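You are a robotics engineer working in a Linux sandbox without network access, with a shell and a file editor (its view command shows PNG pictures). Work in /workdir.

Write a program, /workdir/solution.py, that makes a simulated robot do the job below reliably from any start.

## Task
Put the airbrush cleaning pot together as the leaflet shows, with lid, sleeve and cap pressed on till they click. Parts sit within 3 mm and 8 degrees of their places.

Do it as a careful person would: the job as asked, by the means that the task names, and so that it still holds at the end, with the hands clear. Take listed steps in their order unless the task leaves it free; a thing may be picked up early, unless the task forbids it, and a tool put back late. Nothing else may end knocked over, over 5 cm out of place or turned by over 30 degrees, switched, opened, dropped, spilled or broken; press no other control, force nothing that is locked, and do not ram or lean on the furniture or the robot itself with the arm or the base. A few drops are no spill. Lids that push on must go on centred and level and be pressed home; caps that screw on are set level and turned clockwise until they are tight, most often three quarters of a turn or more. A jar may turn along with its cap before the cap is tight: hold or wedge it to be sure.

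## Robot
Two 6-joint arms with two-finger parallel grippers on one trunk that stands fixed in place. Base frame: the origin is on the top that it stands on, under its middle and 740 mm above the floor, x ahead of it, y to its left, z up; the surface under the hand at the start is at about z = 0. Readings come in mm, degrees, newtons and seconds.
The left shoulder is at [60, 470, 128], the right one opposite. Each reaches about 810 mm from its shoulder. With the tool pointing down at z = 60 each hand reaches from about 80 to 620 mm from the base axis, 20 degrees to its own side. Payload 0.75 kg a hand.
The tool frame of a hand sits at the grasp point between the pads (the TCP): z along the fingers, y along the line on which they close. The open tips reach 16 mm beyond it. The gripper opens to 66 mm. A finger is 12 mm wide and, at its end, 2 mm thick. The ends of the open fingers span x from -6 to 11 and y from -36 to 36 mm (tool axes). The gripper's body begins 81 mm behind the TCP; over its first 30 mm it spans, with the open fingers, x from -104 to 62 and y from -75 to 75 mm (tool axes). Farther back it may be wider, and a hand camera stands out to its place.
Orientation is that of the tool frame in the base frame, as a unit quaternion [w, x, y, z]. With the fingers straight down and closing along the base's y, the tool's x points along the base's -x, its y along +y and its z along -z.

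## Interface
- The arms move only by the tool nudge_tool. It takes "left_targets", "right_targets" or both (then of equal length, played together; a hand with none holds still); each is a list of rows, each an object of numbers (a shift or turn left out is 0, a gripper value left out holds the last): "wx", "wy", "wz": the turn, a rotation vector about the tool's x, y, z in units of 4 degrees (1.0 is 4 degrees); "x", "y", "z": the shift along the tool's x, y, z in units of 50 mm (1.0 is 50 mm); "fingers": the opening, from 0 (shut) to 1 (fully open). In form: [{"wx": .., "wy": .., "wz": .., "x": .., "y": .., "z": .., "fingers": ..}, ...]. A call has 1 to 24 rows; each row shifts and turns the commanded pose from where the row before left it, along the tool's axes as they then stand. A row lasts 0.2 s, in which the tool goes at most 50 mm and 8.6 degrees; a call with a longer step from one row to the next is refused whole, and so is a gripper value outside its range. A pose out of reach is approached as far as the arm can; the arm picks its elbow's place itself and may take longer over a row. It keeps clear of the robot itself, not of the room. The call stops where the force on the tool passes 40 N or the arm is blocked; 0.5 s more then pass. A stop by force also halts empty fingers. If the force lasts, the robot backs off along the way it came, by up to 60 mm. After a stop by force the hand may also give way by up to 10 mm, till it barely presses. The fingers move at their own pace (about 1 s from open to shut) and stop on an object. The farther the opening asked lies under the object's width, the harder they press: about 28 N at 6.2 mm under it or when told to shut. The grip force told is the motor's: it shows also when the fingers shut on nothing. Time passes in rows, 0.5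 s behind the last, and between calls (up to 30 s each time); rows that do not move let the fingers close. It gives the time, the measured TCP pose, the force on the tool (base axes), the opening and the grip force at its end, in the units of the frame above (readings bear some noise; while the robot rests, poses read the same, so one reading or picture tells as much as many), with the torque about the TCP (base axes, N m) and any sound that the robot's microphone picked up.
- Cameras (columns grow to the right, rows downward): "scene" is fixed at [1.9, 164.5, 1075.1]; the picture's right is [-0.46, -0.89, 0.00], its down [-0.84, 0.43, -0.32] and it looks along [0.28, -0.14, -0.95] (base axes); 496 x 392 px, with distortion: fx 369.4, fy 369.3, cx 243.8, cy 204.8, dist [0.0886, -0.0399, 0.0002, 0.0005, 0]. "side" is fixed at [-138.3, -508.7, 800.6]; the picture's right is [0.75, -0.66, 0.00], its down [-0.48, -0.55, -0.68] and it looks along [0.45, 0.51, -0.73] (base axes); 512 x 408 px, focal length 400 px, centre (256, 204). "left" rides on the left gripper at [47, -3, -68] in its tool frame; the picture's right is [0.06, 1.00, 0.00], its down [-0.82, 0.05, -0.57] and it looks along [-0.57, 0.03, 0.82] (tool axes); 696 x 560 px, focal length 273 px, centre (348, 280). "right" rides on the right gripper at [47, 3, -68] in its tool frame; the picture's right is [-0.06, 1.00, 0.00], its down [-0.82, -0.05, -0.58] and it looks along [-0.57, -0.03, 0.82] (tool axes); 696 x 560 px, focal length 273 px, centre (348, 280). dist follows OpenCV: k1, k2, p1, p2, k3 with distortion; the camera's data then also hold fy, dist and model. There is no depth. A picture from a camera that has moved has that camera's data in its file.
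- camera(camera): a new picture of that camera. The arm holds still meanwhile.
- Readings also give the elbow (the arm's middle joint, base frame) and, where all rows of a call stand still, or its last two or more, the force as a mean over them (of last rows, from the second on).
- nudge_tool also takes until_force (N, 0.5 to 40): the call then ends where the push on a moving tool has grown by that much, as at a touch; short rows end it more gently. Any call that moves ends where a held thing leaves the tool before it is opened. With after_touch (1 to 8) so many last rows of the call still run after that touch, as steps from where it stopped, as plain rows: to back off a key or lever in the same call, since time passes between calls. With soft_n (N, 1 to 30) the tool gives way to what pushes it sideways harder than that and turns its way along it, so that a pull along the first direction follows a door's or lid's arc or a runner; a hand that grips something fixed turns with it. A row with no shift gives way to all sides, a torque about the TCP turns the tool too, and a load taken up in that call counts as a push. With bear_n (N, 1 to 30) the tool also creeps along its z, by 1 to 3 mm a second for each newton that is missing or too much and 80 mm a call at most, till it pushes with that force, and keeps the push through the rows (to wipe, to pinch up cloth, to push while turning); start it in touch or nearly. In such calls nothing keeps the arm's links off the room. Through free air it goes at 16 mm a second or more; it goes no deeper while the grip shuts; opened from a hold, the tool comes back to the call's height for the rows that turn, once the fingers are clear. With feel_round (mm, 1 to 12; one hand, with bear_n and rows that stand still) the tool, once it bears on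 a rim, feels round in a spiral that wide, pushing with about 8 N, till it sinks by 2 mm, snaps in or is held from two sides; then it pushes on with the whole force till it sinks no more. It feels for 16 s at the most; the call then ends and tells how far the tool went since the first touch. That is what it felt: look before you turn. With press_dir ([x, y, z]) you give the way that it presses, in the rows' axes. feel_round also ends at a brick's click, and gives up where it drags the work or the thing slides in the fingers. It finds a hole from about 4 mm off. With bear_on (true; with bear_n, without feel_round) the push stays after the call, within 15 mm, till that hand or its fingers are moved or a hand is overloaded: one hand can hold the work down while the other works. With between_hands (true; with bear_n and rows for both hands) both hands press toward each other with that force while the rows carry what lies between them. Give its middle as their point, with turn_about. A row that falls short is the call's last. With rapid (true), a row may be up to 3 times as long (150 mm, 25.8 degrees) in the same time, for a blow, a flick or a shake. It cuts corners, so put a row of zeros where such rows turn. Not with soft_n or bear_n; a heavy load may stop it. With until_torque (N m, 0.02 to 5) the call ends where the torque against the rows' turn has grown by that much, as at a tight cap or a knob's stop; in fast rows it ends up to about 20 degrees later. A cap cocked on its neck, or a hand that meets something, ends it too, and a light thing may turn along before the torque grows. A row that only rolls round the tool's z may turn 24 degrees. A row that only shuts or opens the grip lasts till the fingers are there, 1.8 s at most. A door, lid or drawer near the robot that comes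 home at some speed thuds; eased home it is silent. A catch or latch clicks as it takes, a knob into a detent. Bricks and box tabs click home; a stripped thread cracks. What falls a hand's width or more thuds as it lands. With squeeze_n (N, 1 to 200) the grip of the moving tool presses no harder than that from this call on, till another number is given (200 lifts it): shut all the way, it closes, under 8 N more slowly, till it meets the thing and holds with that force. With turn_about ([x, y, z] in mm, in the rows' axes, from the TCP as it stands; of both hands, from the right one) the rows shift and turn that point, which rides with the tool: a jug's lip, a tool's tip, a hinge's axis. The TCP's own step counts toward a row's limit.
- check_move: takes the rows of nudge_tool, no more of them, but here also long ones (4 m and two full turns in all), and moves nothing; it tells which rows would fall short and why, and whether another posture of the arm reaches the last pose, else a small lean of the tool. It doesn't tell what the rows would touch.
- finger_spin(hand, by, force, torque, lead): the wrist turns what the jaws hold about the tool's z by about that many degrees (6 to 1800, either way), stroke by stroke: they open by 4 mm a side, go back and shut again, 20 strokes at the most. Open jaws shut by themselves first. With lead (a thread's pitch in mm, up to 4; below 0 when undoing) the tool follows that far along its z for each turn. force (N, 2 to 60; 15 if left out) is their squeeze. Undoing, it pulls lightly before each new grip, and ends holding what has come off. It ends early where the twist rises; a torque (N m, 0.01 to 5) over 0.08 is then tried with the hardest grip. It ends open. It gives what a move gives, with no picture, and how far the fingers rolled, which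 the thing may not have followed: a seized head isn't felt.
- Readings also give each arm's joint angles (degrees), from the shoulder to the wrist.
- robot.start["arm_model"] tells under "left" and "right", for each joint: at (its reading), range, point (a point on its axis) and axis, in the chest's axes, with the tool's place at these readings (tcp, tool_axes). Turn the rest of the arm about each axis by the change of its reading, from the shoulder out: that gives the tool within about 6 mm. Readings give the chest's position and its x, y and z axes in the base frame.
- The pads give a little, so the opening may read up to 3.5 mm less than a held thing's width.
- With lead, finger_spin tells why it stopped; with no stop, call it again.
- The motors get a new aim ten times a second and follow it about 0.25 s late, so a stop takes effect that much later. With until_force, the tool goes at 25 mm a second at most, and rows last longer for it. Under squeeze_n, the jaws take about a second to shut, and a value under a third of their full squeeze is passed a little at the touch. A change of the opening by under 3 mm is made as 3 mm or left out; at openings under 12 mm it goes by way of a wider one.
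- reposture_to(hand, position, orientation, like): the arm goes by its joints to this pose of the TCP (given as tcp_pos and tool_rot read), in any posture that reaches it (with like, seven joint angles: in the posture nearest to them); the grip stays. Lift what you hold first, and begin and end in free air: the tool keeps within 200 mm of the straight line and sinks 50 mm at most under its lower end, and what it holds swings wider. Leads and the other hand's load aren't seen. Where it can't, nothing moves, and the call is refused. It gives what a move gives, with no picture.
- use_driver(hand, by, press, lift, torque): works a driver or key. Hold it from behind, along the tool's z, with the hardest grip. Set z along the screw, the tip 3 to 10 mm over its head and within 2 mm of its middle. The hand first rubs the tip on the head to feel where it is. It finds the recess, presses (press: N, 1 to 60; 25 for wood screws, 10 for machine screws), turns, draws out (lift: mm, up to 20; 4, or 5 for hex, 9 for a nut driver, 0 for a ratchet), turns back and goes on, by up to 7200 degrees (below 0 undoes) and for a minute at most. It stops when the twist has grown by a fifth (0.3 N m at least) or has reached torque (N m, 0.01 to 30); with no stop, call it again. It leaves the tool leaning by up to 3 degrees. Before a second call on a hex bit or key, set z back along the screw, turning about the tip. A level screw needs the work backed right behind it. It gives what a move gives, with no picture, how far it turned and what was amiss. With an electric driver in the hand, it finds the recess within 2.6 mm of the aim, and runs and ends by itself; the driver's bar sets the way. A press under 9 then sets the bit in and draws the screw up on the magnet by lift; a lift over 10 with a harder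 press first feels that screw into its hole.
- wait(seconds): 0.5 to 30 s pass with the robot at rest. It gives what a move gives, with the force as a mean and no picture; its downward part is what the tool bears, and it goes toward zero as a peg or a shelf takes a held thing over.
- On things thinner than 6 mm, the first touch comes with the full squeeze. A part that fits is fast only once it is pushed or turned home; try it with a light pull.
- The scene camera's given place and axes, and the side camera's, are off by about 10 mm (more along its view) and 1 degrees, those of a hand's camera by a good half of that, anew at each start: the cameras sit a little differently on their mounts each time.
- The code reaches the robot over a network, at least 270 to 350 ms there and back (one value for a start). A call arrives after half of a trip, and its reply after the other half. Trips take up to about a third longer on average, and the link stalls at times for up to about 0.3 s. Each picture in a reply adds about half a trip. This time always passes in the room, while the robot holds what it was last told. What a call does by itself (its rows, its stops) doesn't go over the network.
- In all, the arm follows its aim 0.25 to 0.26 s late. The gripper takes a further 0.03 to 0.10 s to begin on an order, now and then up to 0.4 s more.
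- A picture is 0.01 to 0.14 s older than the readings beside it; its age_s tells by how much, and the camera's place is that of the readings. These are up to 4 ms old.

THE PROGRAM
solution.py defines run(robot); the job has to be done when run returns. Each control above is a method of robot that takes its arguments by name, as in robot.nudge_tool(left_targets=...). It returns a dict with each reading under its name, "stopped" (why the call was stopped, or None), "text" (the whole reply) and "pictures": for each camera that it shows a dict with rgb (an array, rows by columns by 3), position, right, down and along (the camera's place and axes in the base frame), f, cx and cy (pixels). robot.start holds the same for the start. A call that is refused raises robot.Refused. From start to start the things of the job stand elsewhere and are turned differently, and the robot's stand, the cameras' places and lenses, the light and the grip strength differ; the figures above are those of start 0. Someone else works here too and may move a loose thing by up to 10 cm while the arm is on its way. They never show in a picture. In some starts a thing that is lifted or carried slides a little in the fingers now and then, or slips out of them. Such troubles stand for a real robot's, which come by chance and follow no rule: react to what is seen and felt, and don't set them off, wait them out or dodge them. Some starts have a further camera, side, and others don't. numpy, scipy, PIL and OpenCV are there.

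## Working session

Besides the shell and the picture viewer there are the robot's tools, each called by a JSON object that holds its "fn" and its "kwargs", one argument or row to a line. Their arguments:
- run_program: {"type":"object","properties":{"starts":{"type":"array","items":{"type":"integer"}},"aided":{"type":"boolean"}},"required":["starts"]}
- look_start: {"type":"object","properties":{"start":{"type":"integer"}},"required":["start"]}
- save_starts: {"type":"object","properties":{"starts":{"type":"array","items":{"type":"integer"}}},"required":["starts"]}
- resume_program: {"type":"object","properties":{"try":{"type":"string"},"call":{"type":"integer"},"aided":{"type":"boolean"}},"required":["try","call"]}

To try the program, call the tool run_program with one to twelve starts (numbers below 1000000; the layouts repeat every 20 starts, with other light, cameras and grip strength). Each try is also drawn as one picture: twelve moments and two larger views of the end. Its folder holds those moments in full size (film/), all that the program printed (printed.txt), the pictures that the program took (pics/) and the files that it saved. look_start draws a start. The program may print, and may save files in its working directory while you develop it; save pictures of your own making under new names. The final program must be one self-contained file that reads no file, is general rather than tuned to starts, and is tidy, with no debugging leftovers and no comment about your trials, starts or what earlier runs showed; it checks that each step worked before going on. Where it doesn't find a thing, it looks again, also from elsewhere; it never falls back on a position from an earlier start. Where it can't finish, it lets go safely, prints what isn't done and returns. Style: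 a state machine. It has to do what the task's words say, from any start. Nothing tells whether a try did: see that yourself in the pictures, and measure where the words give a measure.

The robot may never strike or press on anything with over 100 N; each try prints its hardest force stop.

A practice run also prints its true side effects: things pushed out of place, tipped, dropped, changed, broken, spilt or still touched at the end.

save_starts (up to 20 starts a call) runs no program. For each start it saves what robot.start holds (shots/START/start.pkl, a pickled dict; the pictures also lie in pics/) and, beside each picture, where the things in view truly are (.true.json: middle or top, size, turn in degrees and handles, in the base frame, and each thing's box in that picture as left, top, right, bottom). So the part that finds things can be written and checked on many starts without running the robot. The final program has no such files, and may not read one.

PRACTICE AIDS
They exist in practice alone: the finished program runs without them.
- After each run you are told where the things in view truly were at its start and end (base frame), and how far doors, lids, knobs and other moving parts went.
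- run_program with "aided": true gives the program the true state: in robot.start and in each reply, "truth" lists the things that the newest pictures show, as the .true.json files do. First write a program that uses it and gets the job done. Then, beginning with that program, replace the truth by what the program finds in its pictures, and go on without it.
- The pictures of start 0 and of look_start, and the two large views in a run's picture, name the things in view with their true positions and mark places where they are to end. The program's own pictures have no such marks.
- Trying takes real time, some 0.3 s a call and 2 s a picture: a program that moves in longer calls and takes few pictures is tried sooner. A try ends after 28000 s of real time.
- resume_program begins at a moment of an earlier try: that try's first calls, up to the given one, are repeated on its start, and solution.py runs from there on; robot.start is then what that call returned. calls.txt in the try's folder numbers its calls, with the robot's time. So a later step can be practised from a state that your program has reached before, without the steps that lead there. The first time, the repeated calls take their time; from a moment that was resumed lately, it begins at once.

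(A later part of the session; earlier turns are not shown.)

```bash
cd /workdir && cat src/i_job.py
```

```text
# ---------------------------------------------------------------------------- looking and reaching

# Places over the board's middle (x, y toward the arm's side, z), azimuth, lean and roll of the first pictures.
SURVEY = np.array([(0, 230, 200, 40, -10, 0), (-20, 190, 145, -20, -22, 8), (40, 130, 150, 55, 15, -10),
                   (-40, 70, 150, -35, 10, 0), (20, 10, 190, 0, 25, 12), (-10, -20, 160, 35, 40, 0),
                   (30, 110, 200, 10, -6, -10)])
# Places, in the board's axes, that are looked at in turn for a thing that is missing.
SWEEP = [(0, 0), (0, 220), (0, -220), (-170, 130), (-170, -130), (40, 420), (40, -420), (130, 120), (130, -120)]
ON_JAR = (3, 3, 1.0, 0.6, 0.6, 3)
SHIFTED = (2, 2, 1.0, 0.1, 0.1, 0.2)
IN_SEAT = (0.7, 0.7, 4, 3, 3, 3)


class Worker:
    """Knows where the things are and what is in the hand, and keeps that up to date."""

    def __init__(self, robot):
        self.link = Link(robot)
        self.arms = [Arm(self.link, side) for side in SIDES]
        self.room = self.part = self.plan = self.held = None
        self.done, self.lost, self.placed = [], {}, False

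    @property
    def pot(self):
        """The part by which the pot is known."""
        return LID if self.done or self.placed else JAR

    def lid(self):
        """The shape by which the lid on the jar is known, and the parts that may hide it."""
        places = self.room.places
        if REST not in self.done:
            return LID, self.room.others(LID)
        members = [(part, inverse(places[LID]) @ places[part]) for part in self.done]
        return Assembly(LID, members), self.room.others(*self.done)

    def free_arms(self):
        return [arm for arm in self.arms if self.held is None or arm is not self.plan.arm]

    def move(self, arm, target):
        load = None if arm in self.free_arms() else (self.part, self.held)
        arm.follow(self.room.route(arm, target, load), 0.7 if load else 1.0, pause=2)

    def park(self, *arms):
        for arm in arms:
            target = pose((260, 410 * arm.way, 260), hand_axes(-20 * arm.way))
            if gap(arm.tool, target)[0] < 30:
                continue
            if self.room:
                self.move(arm, target)
            else:
                arm.line(shifted(arm.tool, EZ * max(0, 260 - arm.tool[2, 3])))
                arm.follow([arm.rig.joints(target)])

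    def look_round(self, arm, middle, rise):
        """Takes pictures of the board from many postures, and finds from them how the camera sits on the hand."""
        readings, pictures = [], []
        for x, y, z, azimuth, lean, roll in SURVEY:
            place = np.array([middle[0] + x, middle[1] + arm.way * y, z + rise])
            axes = hand_axes(heading(place - arm.chain.shoulder) + arm.way * azimuth, lean) @ about(0, arm.way * roll)
            arm.follow([arm.rig.joints(pose(place, axes))], pause=2)
            readings.append(read_pose(self.link.reply, arm.side))
            pictures.append(self.link.picture(arm.side))
        self.park(arm)
        arm.rig.fit_readings(readings, pictures)
        views = [View(picture, arm.rig) for picture in pictures]
        if not arm.rig.fit_fingers(views):
            raise Trouble(f"the {arm.side} camera does not show its fingers")
        return views

    def look_at(self, point, distance, **wishes):
        """A view of a point from a free hand."""
        arm, tool = self.room.viewpoint(self.free_arms(), point, distance, **wishes)
        if arm.opening < OPEN - 4:
            arm.fingers(OPEN)
        self.move(arm, tool)
        return arm.look()

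    def lose(self, part, place=None):
        """Notes that a thing has to be looked for.  The pot still counts as standing in the way."""
        self.lost[part] = apply(self.room.places[part] if place is None else place, part.middle)
        if part is not self.pot:
            self.room.places.pop(part, None)

    def note(self, part, place):
        self.lost.pop(part, None)
        if part is LID and part is self.pot:
            self.room.move_pot(place, self.done)
        else:
            self.room.places[part] = place

    def seek(self, part, views, near, reach):
        """Notes where the views show a thing within reach of a point.  False if they do not."""
        room = self.room
        if part is LID and part is self.pot:
            place = search(self.lid()[0], views, room.board, near, reach, rise=STEPS[LID].seat[2])
        else:
            place = search(part, views, room.board, near, reach, room.others(part))
        if place is not None:
            self.note(part, place)
        return place is not None

    def spot(self, part, view):
        """Sharpens a loose thing's pose from a close view.  If it is gone, it counts as lost."""
        before, others = self.room.places[part], self.room.others(part)
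        place, share = fit(part, before, [view], STANDING, others)
        colour = colour_match(part, place, [view], others)
        show("spot", part, place, [view], others, share, colour, *gap(place, before))  # DEV
        if plausible(part, share - 0.05, colour):
            self.note(part, place)
        elif not self.seek(part, [view], before[:3, 3], 130):
            self.lose(part)

    def locate(self, part):
        """Looks for a lost thing: twice where it was last, then all over the bench."""
        last, views = self.room.board.under(self.lost[part]), []
        for point in [last, last] + [apply(self.room.board.frame, np.r_[place, 0]) for place in SWEEP]:
            try:
                views.append(self.look_at(point + EZ * 20, 250, unlike=views[-1:], through=(JAR,)))
            except Trouble:
                continue
            if len(views) > 1 and self.seek(part, views[-3:], point, 200):
                return
        raise Trouble(f"the {part.name} was not found")

    def shape(self):
        """The held part's shape in the grip."""
        step = STEPS[self.part]
        return Squashed(self.part, min(1, (self.plan.arm.opening + 0.7) / step.width)) if step.soft else self.part

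    def gripping(self):
        width = STEPS[self.part].width
        return 0.55 * width < self.plan.arm.opening < width + 3.5

    def check_hold(self, views):
        """Updates the held part's pose in the hand; the first view is that hand's own."""
        if not self.gripping():
            raise Trouble(f"the {self.part.name} is not in the hand")
        shape, tool, others = self.shape(), views[0].tool, self.room.others()
        spread = (1.5, 0.3, 1.5, 0.3, 4, 0.3) if self.part is REST else (1.5, 0.3, 1.5, 1, 4, 3)
        fits = [fit(shape, self.held, views, spread, others, tool, 5)]
        if fits[0][1] < 0.8:
            pivots = pose(FINGERTIPS, about(1, np.arange(-24, 25, 3))) @ pose(-FINGERTIPS)
            shifts = level_grid((0, 0), 9, 1.0, 0).reshape(-1, 3)[:, [0, 2, 1]] @ tool[:3, :3].T
            for place in Matcher(shape, views, others).best(tool @ pivots @ self.held, shifts)[:3]:
                fits.append(fit(shape, inverse(tool) @ place, views, spread, others, tool, 4))
        held, share = max(fits, key=lambda found: found[1])
        for view in views: show("held", shape, tool @ held, [view], others, [round(f[1], 2) for f in fits], deviation(self.grasp0 @ held), self.plan.arm.opening, self.link.reply[self.plan.arm.side + "_grip_force"])  # DEV
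        if share < 0.4:
            raise Trouble(f"the {self.part.name} does not show as it was gripped")
        self.held = held

    def check_pot(self, views, extra=()):
        """Updates the pose of the lid, once it is on the jar, and of all that is joined to it."""
        before, (lid, others) = self.room.places[LID], self.lid()
        others += extra
        fits = [fit(lid, before, views, ON_JAR, others, reach=10)]
        if fits[0][1] < 0.8:
            turned = before @ pose(axes=about(2, np.arange(-20, 21, 4)))
            for place in Matcher(lid, views, others).best(turned, level_grid((0, 0), 15, 1.5, 0).reshape(-1, 3))[:2]:
                fits.append(fit(lid, place, views, ON_JAR, others))
        place, share = max(fits, key=lambda found: found[1])
        show("lid", lid, place, views, others, [round(f[1], 2) for f in fits], deviation(inverse(before) @ place))  # DEV
        if share < 0.55:
            self.lose(LID)
            raise Trouble("the pot is not where it was")
        self.note(LID, place)

    def measure(self):
        """Looks with both hands at the held part and its seat.  The lid, which both see, ties the views together."""
        arm, room = self.plan.arm, self.room
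        arm.relax()
        views = own, side = arm.look(), room.other(arm).look()
        side.screens = [(Hand(arm.opening), own.tool)]
        if self.part is LID:
            self.check_hold([own])
            lid, others = own.tool @ self.held, room.others()
        else:
            load = (self.shape(), own.tool @ self.held)
            self.check_pot(views, [load])
            others = room.others(LID) + [load]
            lid = fit(LID, room.places[LID], [own], SHIFTED, others, reach=5)[0]
            self.note(LID, lid)
        seen, share = fit(LID, lid, [side], (4, 4, 3, 0.6, 0.6, 0.6), others, reach=10)
        show("side", LID, seen, [side], others, share, deviation(inverse(lid) @ seen))  # DEV
        if share > 0.55:
            side.correct(lid @ inverse(seen))
        if self.part is not LID:
            self.check_hold(views if share > 0.55 else [own])
            return
        jar, share = fit(JAR, room.places[JAR], [side], (4, 4, 1.5, 0.4, 0.4, 1), others + [(LID, lid)])
        show("jar", JAR, jar, [side], others + [(LID, lid)], share, deviation(inverse(room.places[JAR]) @ jar))  # DEV
        if share < 0.45:
            self.lose(JAR)
            raise Trouble("the jar is not where it was")
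        self.note(JAR, jar)

    def seats(self):
        """The poses in which the part would be in its place.  The lid is turned as the leaflet shows it."""
        step = STEPS[self.part]
        base = self.room.places[step.base]
        if self.part is LID:
            return pose(base[:3, 3] + step.seat, self.room.board.frame[:3, :3] @ about(2, np.array([-90.0])))
        return base @ pose(step.seat, about(2, np.arange(0, 360, self.part.symmetry or 10.0)))

    def seat(self, part, like):
        """The part's pose in its place, turned as nearly as may be like the given one."""
        step = STEPS[part]
        base = self.room.places[step.base]
        spin = heading(like[:3, 0]) - heading(base[:3, 0])
        return base @ pose(step.seat, about(2, 180 * np.round(spin / 180) if part is REST else spin))

    def goal(self):
        """The pose that the held part is to come to."""
        if self.plan.aside:
            return self.plan.goal
        return self.seat(self.part, self.plan.goal @ self.plan.grasp @ self.held)

    def tool_at(self, height, offset=(0, 0)):
        """The tool's pose that holds the part so high over its goal."""
        return shifted(self.goal(), np.r_[offset, height]) @ inverse(self.held)

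    def height(self):
        """How high the held part is over its goal."""
        return (self.plan.arm.tool @ self.held)[2, 3] - self.goal()[2, 3]

    def proudness(self, part, views):
        """How far the views show a part to stand proud of its seat; infinite if it is not in the seat at all."""
        others = self.room.others(part)
        seat = self.seat(part, self.room.places[part])
        spread = (3, 3, 3, 2, 2, 5) if part is LID else IN_SEAT
        fits = [fit(part, shifted(seat, EZ * rise), views, spread, others, reach=6) for rise in (0, 4, 8)]
        place, share = max(fits, key=lambda found: found[1])
        miss = inverse(seat) @ place
        show("sits", part, place, views, others, [round(f[1], 2) for f in fits], deviation(miss))  # DEV
        if share < 0.55 or angle_between(miss[:3, 2], EZ) > 7 or miss[2, 3] > STEPS[part].entry - 2:
            return np.inf
        if part is LID:
            self.room.move_pot(fit(LID, shifted(place, EZ * -miss[2, 3]), views, ON_JAR, others)[0], self.done)
        return miss[2, 3]

    def examine(self, part):
        """Looks at a part in its seat, from up to three sides if need be, and tells how proud it stands."""
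        places, views = self.room.places, []
        for _ in range(3):
            top = apply(places[part], EZ * part.height * 0.8)
            views.append(self.look_at(top, 150, lean=25, unlike=views, through=(part,)))
            if part is not LID:
                self.check_pot(views[-1:])
                places[part] = self.seat(part, places[part])
            proud = self.proudness(part, views[-1:])
            if np.isfinite(proud):
                break
        return proud


# ---------------------------------------------------------------------------- the job

class Job(Worker):
    """The state machine: each state is a method that returns the next one."""

    MOST_TROUBLES, MOST_PICKS, MOST_PRESSES = 14, 7, 3
    AIMS = [(0, 0), (-0.5, 0), (-0.5, 0.5), (-0.5, 0), (0, 0.5), (-1, 0), (-0.5, -0.5), (0.5, 0), (-1, 0.5), (0, -0.5)] * 2

    def __init__(self, robot):
        super().__init__(robot)
        self.troubles = self.picks = self.setbacks = self.landings = self.presses = self.clicks = 0
        self.proud = 0.0

    def work(self, state):
        while state:
            checkpoint(self, state)  # DEV
            try:
                state = state()
            except (Trouble, ValueError, cv2.error) as trouble:
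                log("TROUBLE", repr(trouble), "" if isinstance(trouble, Trouble) else traceback.format_exc())  # DEV
                print(f"{state.__name__}: {trouble}")
                self.troubles += 1
                state = self.recover if self.troubles < self.MOST_TROUBLES else self.finish

    def survey(self):
        """Calibrates the arms and cameras on the board, and finds the things on it."""
        self.park(*self.arms)
        middle = Board([View(self.link.picture("scene"))]).middle
        views = [view for arm in self.arms for view in self.look_round(arm, middle, 12 * (self.troubles % 4))]
        if not Calibration([arm.rig for arm in self.arms], middle).fit(views):
            raise Trouble("the pictures of the board do not agree")
        self.room = Room(Board(views), self.arms)
        board = self.room.board
        for part in (JAR, *STEPS):
            if not any(self.seek(part, latest, board.middle, board.HALF + 60) for latest in (views, views[7:])):
                self.lost[part] = board.middle
        return self.find

    def find(self):
        """Finds the pot and the part that is due, if they are lost."""
        self.part = next((part for part in STEPS if part not in self.done), None)
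        for part in (self.pot, self.part):
            if part in self.lost:
                self.locate(part)
        if self.held is not None:
            self.park(*self.free_arms())
            return self.carry
        return self.check if self.placed else self.approach if self.part else self.inspect

    def approach(self):
        """Plans the grasp, and looks at the part from just above it."""
        part, room = self.part, self.room
        if self.picks >= self.MOST_PICKS:
            return self.finish
        if part is LID:
            self.spot(JAR, self.look_at(apply(room.places[JAR], EZ * 70), 170, lean=10, through=(JAR,)))
        for _ in range(4):
            if self.pot in self.lost or part in self.lost:
                return self.find
            self.plan = plan = make_plan(room, part, self.seats())
            before = room.places[part] = plan.origin
            log("plan", part.name, plan.arm.side, plan.cost, plan.aside, describe(plan.arm, before @ plan.grasp), describe(plan.arm, plan.goal @ plan.grasp))  # DEV
            self.park(room.other(plan.arm))
            self.move(plan.arm, shifted(before @ plan.grasp, EZ * 38))
            plan.arm.fingers(OPEN)
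            self.spot(part, plan.arm.look())
            if part in room.places and max(gap(before, room.places[part])) < 6:
                return self.pick
        raise Trouble(f"the {part.name} does not stay where it is seen")

    def pick(self):
        part, step, arm = self.part, STEPS[self.part], self.plan.arm
        place = self.plan.origin = self.room.places[part]
        target = place @ self.plan.grasp
        self.picks, self.setbacks, self.landings = self.picks + 1, 0, 0
        arm.fingers(step.opening)
        arm.line(shifted(target, EZ * 14), 0.5)
        arm.settle(shifted(target, EZ * 14), within=(1.5, 1.5, 4))
        arm.line(shifted(target, EZ * 1.5), 0.3)
        miss = arm.settle(target, within=(1.2, 1.2, 1.2))
        if size(miss) < 4:
            arm.fingers(0, step.squeeze)
        log("grip", miss, arm.opening, self.link.reply[arm.side + "_grip_force"], arm.force)  # DEV
        if not self.gripping():
            arm.shunned.append(target)
            self.lose(part)
            raise Trouble(f"the fingers have missed the {part.name}")
        self.held = inverse(arm.tool) @ self.room.places.pop(part)
        self.held[1, 3] -= apply(self.held, EZ * step.grip)[1]
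        self.grasp0 = inverse(self.held)  # DEV
        arm.line(shifted(arm.tool, EZ * 40), 0.4, pause=2)
        self.check_hold([arm.look()])
        return self.carry

    def carry(self):
        arm = self.plan.arm
        self.move(arm, self.tool_at(30 if self.plan.aside else STEPS[self.part].clear + 26))
        view = arm.look()
        self.check_hold([view])
        if self.plan.aside:
            return self.set_down
        if self.part is not LID:
            self.check_pot([view], [(self.shape(), view.tool @ self.held)])
        return self.aim

    def set_down(self):
        """Lays the part on the board, to take it again in another way."""
        arm = self.plan.arm
        arm.line(self.tool_at(6), 0.3)
        arm.lower(self.tool_at(0), self.held[:3, 3], 0)
        self.let_go(arm.tool @ self.held)
        self.note(self.part, self.plan.goal)
        return self.approach

    def aim(self):
        """Brings the other hand's camera up, and the part close over its seat."""
        step, arm, room = STEPS[self.part], self.plan.arm, self.room
        mouth = apply(self.goal(), EZ * (step.entry + 4))
        watcher, tool = room.viewpoint([room.other(arm)], mouth, 190 if self.part is LID else 150, 25,
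                                       unlike=[arm], through=(LID, JAR))
        log("watch", describe(watcher, tool), size((tool @ watcher.rig.mount())[:3, 3] - mouth))  # DEV
        watcher.fingers(OPEN)
        self.move(watcher, tool)
        arm.line(self.tool_at(step.clear + 10), 0.3, pause=2)
        self.clicks = self.link.clicks
        return self.insert

    def insert(self):
        """Lowers the part into its seat.  Where it lands on the rim, it is lifted to be measured again."""
        step, arm = STEPS[self.part], self.plan.arm
        where = lambda: deviation(inverse(self.goal()) @ arm.tool @ self.held)  # DEV
        self.measure()
        foot = self.held[:3, 3]
        arm.lower(self.tool_at(0, self.AIMS[self.landings]), foot, step.entry)
        M = np.array(DEVS["trace"])[:, :3] + (*self.AIMS[self.landings], 0); k = np.argmax(M[:, 2] < step.entry + 0.5)  # DEV
        log("peck", self.AIMS[self.landings], len(M), *M[max(k - 1, 0):k + 2], "end", where(), arm.force)  # DEV
        while 3 < (height := self.height()) < step.entry + 0.1:
            arm.push(foot, range(6, min(19, step.squeeze + 1), 4), lambda: self.height() < height - 1.5)
            log("pushed", where(), arm.force)  # DEV
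            if self.height() > height - 1.5:
                break
            arm.lower(shifted(arm.tool, EZ * -self.height()), foot, step.entry)
            log("lowered", where(), arm.force)  # DEV
        if self.height() < step.entry - 4.5:
            return self.release
        arm.line(shifted(arm.tool, EZ * (step.clear + 10 - self.height())), 0.2, pause=2)
        self.landings += 1
        if self.landings < len(self.AIMS):
            return self.insert
        self.plan.turn_back()
        raise Trouble(f"the {self.part.name} does not go into its place")

    def let_go(self, place):
        """Opens the fingers and draws them away.  If something keeps them from opening, they rise a little first."""
        step, arm = STEPS[self.part], self.plan.arm
        for _ in range(4):
            gripped = arm.opening
            arm.relax()
            arm.fingers(step.opening)
            if arm.opening > step.width + 2:
                break
            log("JAM", arm.opening)  # DEV
            arm.fingers(gripped, 5)
            arm.line(shifted(arm.tool, EZ * 3), 0.2)
        else:
            raise Trouble(f"the fingers do not come off the {self.part.name}")
        self.held, self.room.places[self.part] = None, place
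        arm.line(arm.tool @ pose(EZ * -24), 0.5)
        arm.line(shifted(arm.tool, EZ * 25), 0.7)

    def release(self):
        """Lets the part go in its seat.  The light pot has followed the hand sideways."""
        part, arm, room = self.part, self.plan.arm, self.room
        place, seat = arm.tool @ self.held, self.goal()
        drift = (place[:3, 3] - seat[:3, 3]) * (1, 1, 0)
        self.let_go(shifted(seat, drift))
        room.move_pot(shifted(room.places[LID], drift * (part is not LID)), self.done)
        self.placed = True
        self.park(room.other(arm))
        return self.check

    def check(self):
        """Sees how the part sits.  It has to be pressed if it stands proud, or has not clicked."""
        part = self.part
        self.proud = self.examine(part)
        truth(self)  # DEV
        if np.isinf(self.proud):
            self.placed, self.presses = False, 0
            self.lose(part)
            raise Trouble(f"the {part.name} does not sit in its place")
        if self.proud > 2 or STEPS[part].clicks and self.link.clicks == self.clicks:
            return self.press if self.presses < self.MOST_PRESSES else self.finish
        return self.tick_off

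    def press(self):
        """Presses the part home with the fingertips; one that clicks ever harder until it does."""
        part, step, room = self.part, STEPS[self.part], self.room
        height, opening = step.press
        arm, tool, tip = room.press_pose(part, apply(room.places[part], EZ * height), opening)
        log("press", arm.side, describe(arm, tool))  # DEV
        self.presses += 1
        self.park(room.other(arm))
        self.move(arm, shifted(tool, EZ * 35))
        arm.fingers(OPEN)
        self.check_pot([arm.look()])
        tool = shifted(tool, apply(self.seat(part, room.places[part]), EZ * height) - apply(tool, tip))
        arm.fingers(opening, 10)
        arm.line(shifted(tool, EZ * (self.proud + 12)), 0.3)
        arm.lower(tool, tip, self.proud + 1)
        log("touch", apply(arm.tool, tip) - apply(tool, tip), arm.force)  # DEV
        if step.clicks:
            arm.push(tip, range(12, 36 + 6 * self.presses, 6), lambda: self.link.clicks > self.clicks)
        else:
            arm.push(tip, range(4, 4 + 6 * self.presses, 3), lambda: apply(arm.tool, tip)[2] < apply(tool, tip)[2] + 0.5)
        log("pressed", apply(arm.tool, tip) - apply(tool, tip), arm.force)  # DEV
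        arm.line(shifted(tool, EZ * 35), 0.3)
        return self.check

    def tick_off(self):
        print(f"the {self.part.name} is in its place")
        self.done.append(self.part)
        self.picks, self.presses, self.placed = 0, 0, False
        for arm in self.arms:
            arm.shunned.clear()
        return self.find

    def inspect(self):
        """Sees that the parts which the hands have worked beside still sit in their places."""
        for part in (SLEEVE, REST):
            if self.examine(part) > 2.5:
                self.done.remove(part)
                self.part, self.placed, self.clicks = part, True, self.link.clicks
                return self.check
        return self.finish

    def recover(self):
        """After a step that has failed: sees what is still in the hand, and gets the hands clear."""
        self.link.call("wait", seconds=1.0)
        if not self.room:
            return self.survey
        if self.held is not None and not self.gripping():
            self.lose(self.part, self.plan.arm.tool @ self.held)
            self.held = None
        self.setbacks += 1
        if self.held is not None and self.setbacks == 3:
            self.plan.turn_back()
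        for arm in self.arms:
            if self.room.clearance(arm, arm.joints[None], arm.opening)[0] < 15 or arm not in self.free_arms():
                if arm in self.free_arms():
                    arm.fingers(arm.opening + 10)
                arm.line(shifted(arm.tool, EZ * 30), 0.4)
        return self.find

    def finish(self):
        """Lays down what is still in the hand, draws the arms back, and tells what is not done."""
        try:
            if self.held is not None:
                self.plan.turn_back()
                self.park(*self.free_arms())
                self.move(self.plan.arm, self.tool_at(30))
                self.set_down()
            self.park(*self.arms)
        except Trouble as trouble:
            print(f"the arms are not drawn back: {trouble}")
        left = [part.name for part in STEPS if part not in self.done]
        print("not done: " + ", ".join(left) if left else "the pot is put together")
        truth(self)  # DEV


def run(robot):
    job = Job(robot)
    job.work(job.survey)
```

```bash
cd /workdir && cat src/g_finding.py src/f_parts.py
```

```text
# ---------------------------------------------------------------------------- finding the parts

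STANDING = (6, 6, 0.6, 0.4, 0.4, 10)
ANY_WAY = (4, 4, 4, 8, 8, 8)


def overhead(views, images, places):
    """Mean of the views' images at places in the room, and the weight of the views that show each place."""
    total, weights = 0, 1e-6
    for view, image in zip(views, images):
        local = apply(inverse(view.camera), places)
        weight = sample(view.clear(), view.lens.pixels(local)) * (local[..., 2] > 30) / (1 + (size(local) / 300) ** 4)
        total, weights = total + weight * sample(image, view.lens.pixels(local)), weights + weight
    return (total / weights).astype(np.float32), weights


def level_grid(middle, reach, step, height):
    xs, ys = (np.arange(-half, half + 0.01, step) + at for at, half in zip(middle, np.broadcast_to(reach, 2)))
    return np.stack(np.broadcast_arrays(xs[:, None], ys, height), -1)


class Board:
    """The work board, found as the largest patch of wood in front of the robot."""

    HALF = np.array([145, 340])

    def __init__(self, views):
        places = level_grid((340, 0), (300, 480), 3, BOARD_Z)
        wood = overhead(views, [view.wood() for view in views], places)[0] > 0.25
        wood = cv2.morphologyEx(wood.astype(np.uint8), cv2.MORPH_OPEN, np.ones((5, 5), np.uint8))
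        count, labels, stats, _ = cv2.connectedComponentsWithStats(wood)
        if count < 2 or stats[1:, cv2.CC_STAT_AREA].max() < 7000:
            raise Trouble("the work board was not found")
        patch = places[labels == 1 + stats[1:, cv2.CC_STAT_AREA].argmax()]
        middle, _, angle = cv2.minAreaRect(patch[:, :2].astype(np.float32))
        self.middle = np.r_[middle, BOARD_Z]
        self.frame = pose(self.middle, about(2, (angle + 45) % 90 - 45))

    def beyond(self, points):
        """How far points lie beyond the board's edge, seen from above."""
        return (np.abs(apply(inverse(self.frame), points)[..., :2]) - self.HALF).max(-1)

    def before_leaflet(self, points):
        """About how far points lie in front of the leaflet, which leans back behind the board."""
        return 166 + 0.2 * points[..., 2] - (points - self.middle) @ self.frame[:3, 0]

    def under(self, point):
        """The point of the board or the table that lies under this one."""
        return np.r_[point[:2], BOARD_Z * (self.beyond(point) < 0)]


def edge_image(part, view):
    """The channels in which the part's edges show: glass only takes the warmth out of what lies behind it."""
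    image = blur(view.rgb.astype(np.float32), 0.6)
    return np.dstack([2.5 * (image[..., 0] - image[..., 2]), image[..., 0]]) if part is JAR else image


def seen_outline(part, place, view, others):
    points, tangents = part.outline(apply(inverse(place), view.camera[:3, 3]))
    shown = view.shows(apply(place, points), others)
    return points[shown], tangents[shown]


def nudged(place, change, pivot):
    """The pose shifted, and turned about a point that is given in its own axes."""
    centre = apply(place, pivot)
    return pose(centre + change[..., :3], turn(change[..., 3:])) @ pose(-centre) @ place


def fit(part, place, views, spread, others=(), base=np.eye(4), reach=8):
    """Lays the part's outline on the edges in the views.  Returns its pose and the share of the outline found.

    The pose, and the spread that it may be off by, are given in the axes of base.
    """
    images = [edge_image(part, view) for view in views]
    change, found = np.zeros(6), np.zeros(0)
    for span in (reach, reach, reach * 0.6, 3, 2, 2):
        tries = nudged(place, change + np.vstack([np.zeros(6), np.eye(6) * 0.01]), part.middle)
        slopes, misses, weights = [], [], []
        for view, image in zip(views, images):
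            points, tangents = seen_outline(part, base @ tries[0], view, others)
            frames = inverse(view.camera) @ base @ tries
            pixels, normals = outline_pixels(view.lens, frames[0], points, tangents)
            steps = np.arange(-span - 0.75, span + 0.8, 0.25)
            profile = sample(image, pixels[:, None] + steps[:, None] * normals[:, None])
            contrast = size(profile[:, 6:] - profile[:, :-6]) / (size(profile.mean(1, keepdims=True)) + 30)
            offsets, strength = peak(np.minimum(contrast, 0.1 + contrast / 2) / (1 + (steps[3:-3] / span) ** 2 / 2), steps[3:-3])
            slopes.append(np.sum((view.lens.pixels(apply(frames[1:], points)) - pixels) * normals, 2).T / 0.01)
            misses.append(offsets)
            weights.append(np.clip(strength / 0.06 - 0.35, 0, 1))
        misses, weights = np.concatenate(misses), np.concatenate(weights)
        change += robust_step(np.vstack(slopes), misses, weights, span / 5, 1.5 / np.array(spread), -change)
        found = (np.abs(misses) < 1.0) * weights
    return nudged(place, change, part.middle), found.sum() / max(len(found), 24)


class Matcher:
    """Scores many poses of a part at once, by the edges of its colour that its outline would lie on."""

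    def __init__(self, part, views, others=()):
        self.part, self.views, self.others, self.tensors = part, views, others, []
        for view in views:
            image = blur(np.dstack([view.tones * np.float32((2, 2, 0.6)), part.likeness(view)]), 1.0)
            dx, dy = (cv2.Sobel(image, -1, *order) / 8 for order in ((1, 0), (0, 1)))
            self.tensors.append(blur(np.dstack([(dx * dx).sum(2), 2 * (dx * dy).sum(2), (dy * dy).sum(2)]), 1.0))

    def scores(self, place, shifts):
        total, count = np.zeros(len(shifts)), 0
        for view, tensor in zip(self.views, self.tensors):
            points, tangents = seen_outline(self.part, place, view, self.others)
            points, tangents = (values[::1 + len(points) // 110] for values in (points, tangents))
            x, y = outline_pixels(view.lens, inverse(view.camera) @ place, points, tangents)[1].T
            entries = sample(tensor, view.pixels(apply(place, points) + shifts[:, None]))
            across = np.sum(entries * np.c_[x * x, x * y, y * y], 2)
            strength = np.sqrt(np.maximum(1.5 * across - 0.5 * (entries[..., 0] + entries[..., 2]), 0))
            total, count = total + (strength / (strength + 0.05)).sum(1), count + len(points)
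        return total / max(count, 30)

    def best(self, places, shifts):
        """The best few of the poses, each with its best shift."""
        scores = np.array([self.scores(place, shifts) for place in places])
        return [shifted(places[index], shifts[scores[index].argmax()]) for index in np.argsort(-scores.max(1))]


def colour_match(part, place, views, others=()):
    """How well the colour suits the part where it would be seen."""
    inner = apply(place, part.skin + (part.middle - part.skin) * 0.25)
    inner = inner[part.distance(apply(inverse(place), inner)) < 0]
    values = np.concatenate([sample(part.likeness(view), view.pixels(inner[view.shows(inner, others)])) for view in views])
    return values.sum() / max(len(values), 10)


def plausible(part, share, colour):
    """Whether a fit shows the part.  Glass takes its colour from what lies behind it, so its outline may do."""
    return share > 0.55 and colour > 0.3 or part is JAR and share > 0.7


def suspects(part, views, board, near, reach, rise):
    """The places within reach of a point where the views show most of the part's colour."""
    width = min(part.radius, part.height / 2 + 20) if part is not REST else 14
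    places = level_grid(near, reach, 2.5, 0.0)
    places[..., 2] = BOARD_Z + rise + min(width, part.height) * 0.6
    likeness, weights = overhead(views, [part.likeness(view) for view in views], places)
    likeness *= np.minimum(weights / 0.2, 1)
    score = (blur(likeness, width / 4.5) - blur(likeness, width / 1.5)) * np.where(board.beyond(places) < -8, 1, 0.4)
    score *= board.before_leaflet(places) > 0
    tops = (score == cv2.dilate(score, np.ones((11, 11), np.uint8))) & (score > 0.04)
    return [board.under(place) + EZ * rise for place in places[tops][np.argsort(-score[tops])[:3]]]


def best_views(views, point, count):
    """The views that show a point from nearest by."""
    around = point + np.vstack([np.eye(3), -np.eye(3)]) * 14
    worth = [view.shows(around).mean() ** 2 / size(view.camera[:3, 3] - point) for view in views]
    return [views[index] for index in np.argsort(worth)[::-1][:count] if worth[index] > 0]


def search(part, views, board, near, reach, others=(), rise=0.0):
    """The pose of a part that lies within reach of a point, so high over the board, or None."""
    best, best_worth = None, 0.0
    for spot in suspects(part, views, board, near, reach, rise):
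        close = best_views(views, spot + EZ * part.height / 3, 3)
        if not close:
            continue
        matcher = Matcher(part, close, others)
        places = [part.lying(spot, yaw, tilt) for tilt in part.tilts
                  for yaw in (range(0, 360, 10) if tilt == 90 or part.symmetry else [0])]
        shifts = level_grid((0, 0), 8 + part.radius / 3, 1.5 + part.radius / 60, 0.0).reshape(-1, 3)
        for place in matcher.best(places, shifts)[:3]:
            place, share = fit(part, place, close, STANDING, others, reach=5)
            colour = colour_match(part, place, close, others)
            if share > 0.5: log("     search",part.name,spot,place[:3,3],round(heading(place[:3,2] if abs(place[2,2])<.5 else place[:3,0])),round(place[2,2]),round(share,2),round(colour,2))  # DEV
            if plausible(part, share, colour) and share + colour / 4 > best_worth:
                best, best_worth = place, share + colour / 4
        if best_worth > 0.85:
            break
    return best


# ---------------------------------------------------------------------------- the parts' shapes

class Round:
    """A turned solid, or a hole, from its (radius, height) profile.  Sharp rings show even against the part itself."""

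    def __init__(self, profile, x=0.0, hollow=False, sharp=()):
        self.radii, self.heights = np.array(profile, float).T
        self.centre, self.hollow = x * EX, hollow
        rings = []
        for index, (radius, height) in enumerate(profile):
            axes = about(2, np.linspace(0, 360, int(16 + 1.8 * radius), endpoint=False))
            rings.append(np.c_[self.centre + axes[..., 0] * radius + EZ * height, axes[..., 1],
                               np.full(len(axes), index in sharp)])
        self.rings = np.vstack(rings)

    def distance(self, points):
        height = points[..., 2]
        beside = np.hypot(points[..., 0] - self.centre[0], points[..., 1]) - np.interp(height, self.heights, self.radii)
        return np.maximum(beside, np.maximum(self.heights[0] - height, height - self.heights[-1]))

    def edges(self, eye):
        """Rows of point (3), tangent (3) and sharpness: the rings, and the flanks as the eye sees them."""
        if self.hollow:
            return self.rings
        heights = np.linspace(self.heights[0], self.heights[-1], 4 + int(np.ptp(self.heights) / 3))[1:-1]
        radii = np.interp(heights, self.heights, self.radii)
        spread = np.degrees(np.arccos(np.minimum(radii / (size((eye - self.centre)[:2]) + 1e-6), 1)))
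        flanks = [np.c_[self.centre + about(2, heading(eye - self.centre) + way * spread)[..., 0] * radii[:, None]
                        + EZ * heights[:, None], np.tile([0, 0, 1, 0], (len(heights), 1))] for way in (-1, 1)]
        return np.vstack([self.rings] + flanks)


class Block:
    """A box, or a square hole.  If sharp, its top edges show even against the part itself."""

    def __init__(self, half, low, high, x=0.0, y=0.0, hollow=False, sharp=False):
        self.centre, self.half = np.array([x, y, (low + high) / 2]), np.array([*half, (high - low) / 2])
        self.hollow = hollow
        lines = []
        for axis, first, second in itertools.product(range(3), (-1, 1), (-1, 1)):
            for share in np.linspace(-1, 1, 4 + int(self.half[axis] / 1.4))[1:-1]:
                corner = np.roll([share, first, second], axis)
                lines.append(np.r_[self.centre + corner * self.half, np.eye(3)[axis], sharp and corner[2] == 1])
        self.lines = np.array(lines)

    def distance(self, points):
        beyond = np.abs(points - self.centre) - self.half
        return np.maximum(np.maximum(beyond[..., 0], beyond[..., 1]), beyond[..., 2])

    def edges(self, eye):
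        return self.lines


class Part:
    """A part's shape in its own axes: the origin under its middle and z up, as it sits in the finished pot."""

    ALONG_RAY = np.r_[0.6, 1.2, np.arange(2, 60, 1.7)][:, None]

    def __init__(self, name, pieces, tilts, tones, symmetry=0):
        """It can lie at the tilts about its y axis; tones bound its colour; symmetry is its period, 0 if round."""
        self.name, self.pieces, self.tilts, self.symmetry = name, pieces, tilts, symmetry
        self.tones = np.array(tones, np.float32).T
        self.skin = np.vstack([piece.edges(EX * 500)[:, :3] for piece in pieces if not piece.hollow])
        self.height, self.radius = self.skin[:, 2].max(), size(self.skin[:, :2]).max()
        self.middle = EZ * self.height / 2

    def distance(self, points):
        """About how far points lie outside the part; below zero within it."""
        distance = np.inf
        for piece in self.pieces:
            own = piece.distance(points)
            distance = np.maximum(distance, -own) if piece.hollow else np.minimum(distance, own)
        return distance

    def likeness(self, view):
        """How well each pixel's colour suits the part, from 0 to 1."""
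        low, high = self.tones
        return np.clip(np.minimum(view.tones - low, high - view.tones) / (0.05, 0.1, 0.15) + 0.5, 0, 1).prod(2, np.float32)

    def lying(self, place, yaw, tilt):
        """Its pose when it rests on a level top with its middle over this place."""
        tipped = about(1, tilt)
        rise = -((self.skin - self.middle) @ tipped[2]).min()
        return pose(place + EZ * rise, about(2, yaw) @ tipped) @ pose(-self.middle)

    def outline(self, eye):
        """Points and tangents of the edges that show from the eye."""
        edges = np.vstack([piece.edges(eye) for piece in self.pieces])
        rays = unit(eye - edges[:, :3])[:, None]
        hidden = self.distance(edges[:, None, :3] + self.ALONG_RAY * rays).min(1) < -0.08
        backed = self.distance(edges[:, None, :3] - self.ALONG_RAY * rays).min(1) < -0.02
        edges = edges[~hidden & ((edges[:, 6] > 0) | ~backed)]
        return edges[:, :3], edges[:, 3:6]


class Squashed(Part):
    """A soft part as the fingers flatten it, to a share of its width along its y axis."""

    def __init__(self, part, share):
        vars(self).update(vars(part))
        self.whole, self.scale = part, np.array([1, share, 1])

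    def distance(self, points):
        return self.whole.distance(points / self.scale)

    def outline(self, eye):
        return [values * self.scale for values in self.whole.outline(eye / self.scale)]


class Assembly(Part):
    """A part as one shape with the parts that sit in it; the members' poses are given in its axes."""

    def __init__(self, part, members):
        vars(self).update(vars(part))
        self.members = members

    def distance(self, points):
        return np.min([part.distance(apply(inverse(place), points)) for part, place in self.members], 0)

    def outline(self, eye):
        outlines = [np.hstack([apply(place, points), tangents @ place[:3, :3].T]) for part, place in self.members
                    for points, tangents in [part.outline(apply(inverse(place), eye))]]
        edges = np.vstack(outlines)
        rays = edges[:, None, :3] + self.ALONG_RAY * unit(eye - edges[:, :3])[:, None]
        edges = edges[self.distance(rays).min(1) > -0.08]
        return edges[:, :3], edges[:, 3:]


class Hand:
    """A gripper's shape, for what it hides from the other arm's camera."""

    BODY = [Block((26, 76), -100, -74, -5), Block((42, 25), -138, -92, -71), Block((36, 32), -260, -100),
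            Block((12, 12), -111, -58, 50)]

    def __init__(self, opening):
        self.opening = opening

    def distance(self, points):
        fingers = np.maximum(finger_distance(points, self.opening), -100 - points[..., 2])
        return np.min([fingers] + [block.distance(points) for block in self.BODY], 0)


LID_TOP, COLLAR_TOP, SOCKET_TOP, SOCKET_X, HOLE_X = 14.0, 25.0, 28.0, -32.0, 31.5
JAR = Part("jar", [Round([(44, 0), (44, 90)])], (0,), [(-0.17, -0.045), (0.0, 0.27), (-0.45, 0.15)])
LID = Part("lid", [Round([(48.4, 0), (48.4, 12.5), (46.9, LID_TOP)]),
                   Round([(15.4, LID_TOP - 1), (15.4, 23.8), (14.2, COLLAR_TOP)]),
                   Block((7.5, 7.5), LID_TOP - 1, SOCKET_TOP, SOCKET_X, sharp=True),
                   Round([(12.7, LID_TOP), (12.7, COLLAR_TOP)], hollow=True, sharp=[1]),
                   Block((4.7, 4.7), LID_TOP, SOCKET_TOP, SOCKET_X, hollow=True, sharp=True),
                   Round([(6.9, 10), (6.9, LID_TOP)], HOLE_X, hollow=True, sharp=[1])],
           (0,), [(-0.3, 0.0), (0.15, 0.55), (-9, -0.45)], 360)
SLEEVE = Part("sleeve", [Round([(5.4, 0), (6.65, 1.5), (6.65, 9.5)]),
                         Round([(9.4, 9), (9.4, 26.2), (8.6, 27)], sharp=[0])],
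              (0, 90, 180), [(0.5, 9), (-9, 9), (-9, 0)])
REST = Part("rest", [Block((4.35, 4.4), 0, 15), Block((5.7, 5.75), 14.2, 53), Block((5.75, 12.55), 52, 56.3),
                     Block((5.7, 2.1), 55, 71.5, y=10.45), Block((5.7, 2.1), 55, 71.5, y=-10.45)],
            (90,), [(-0.36, -0.13), (0.2, 0.6), (-1.2, 0.2)], 180)
FELT = Part("felt", [Round([(11.3, 0), (12.1, 0.8), (12.1, 19.2), (11.3, 20)])],
            (0, 90), [(-0.28, -0.06), (0.1, 0.42), (0.0, 9)])
CAP = Part("cap", [Round([(19.35, 0), (19.35, 22.5), (17.9, 24)])], (0, 90), [(-9, -0.33), (0.5, 9), (-9, 9)])
```

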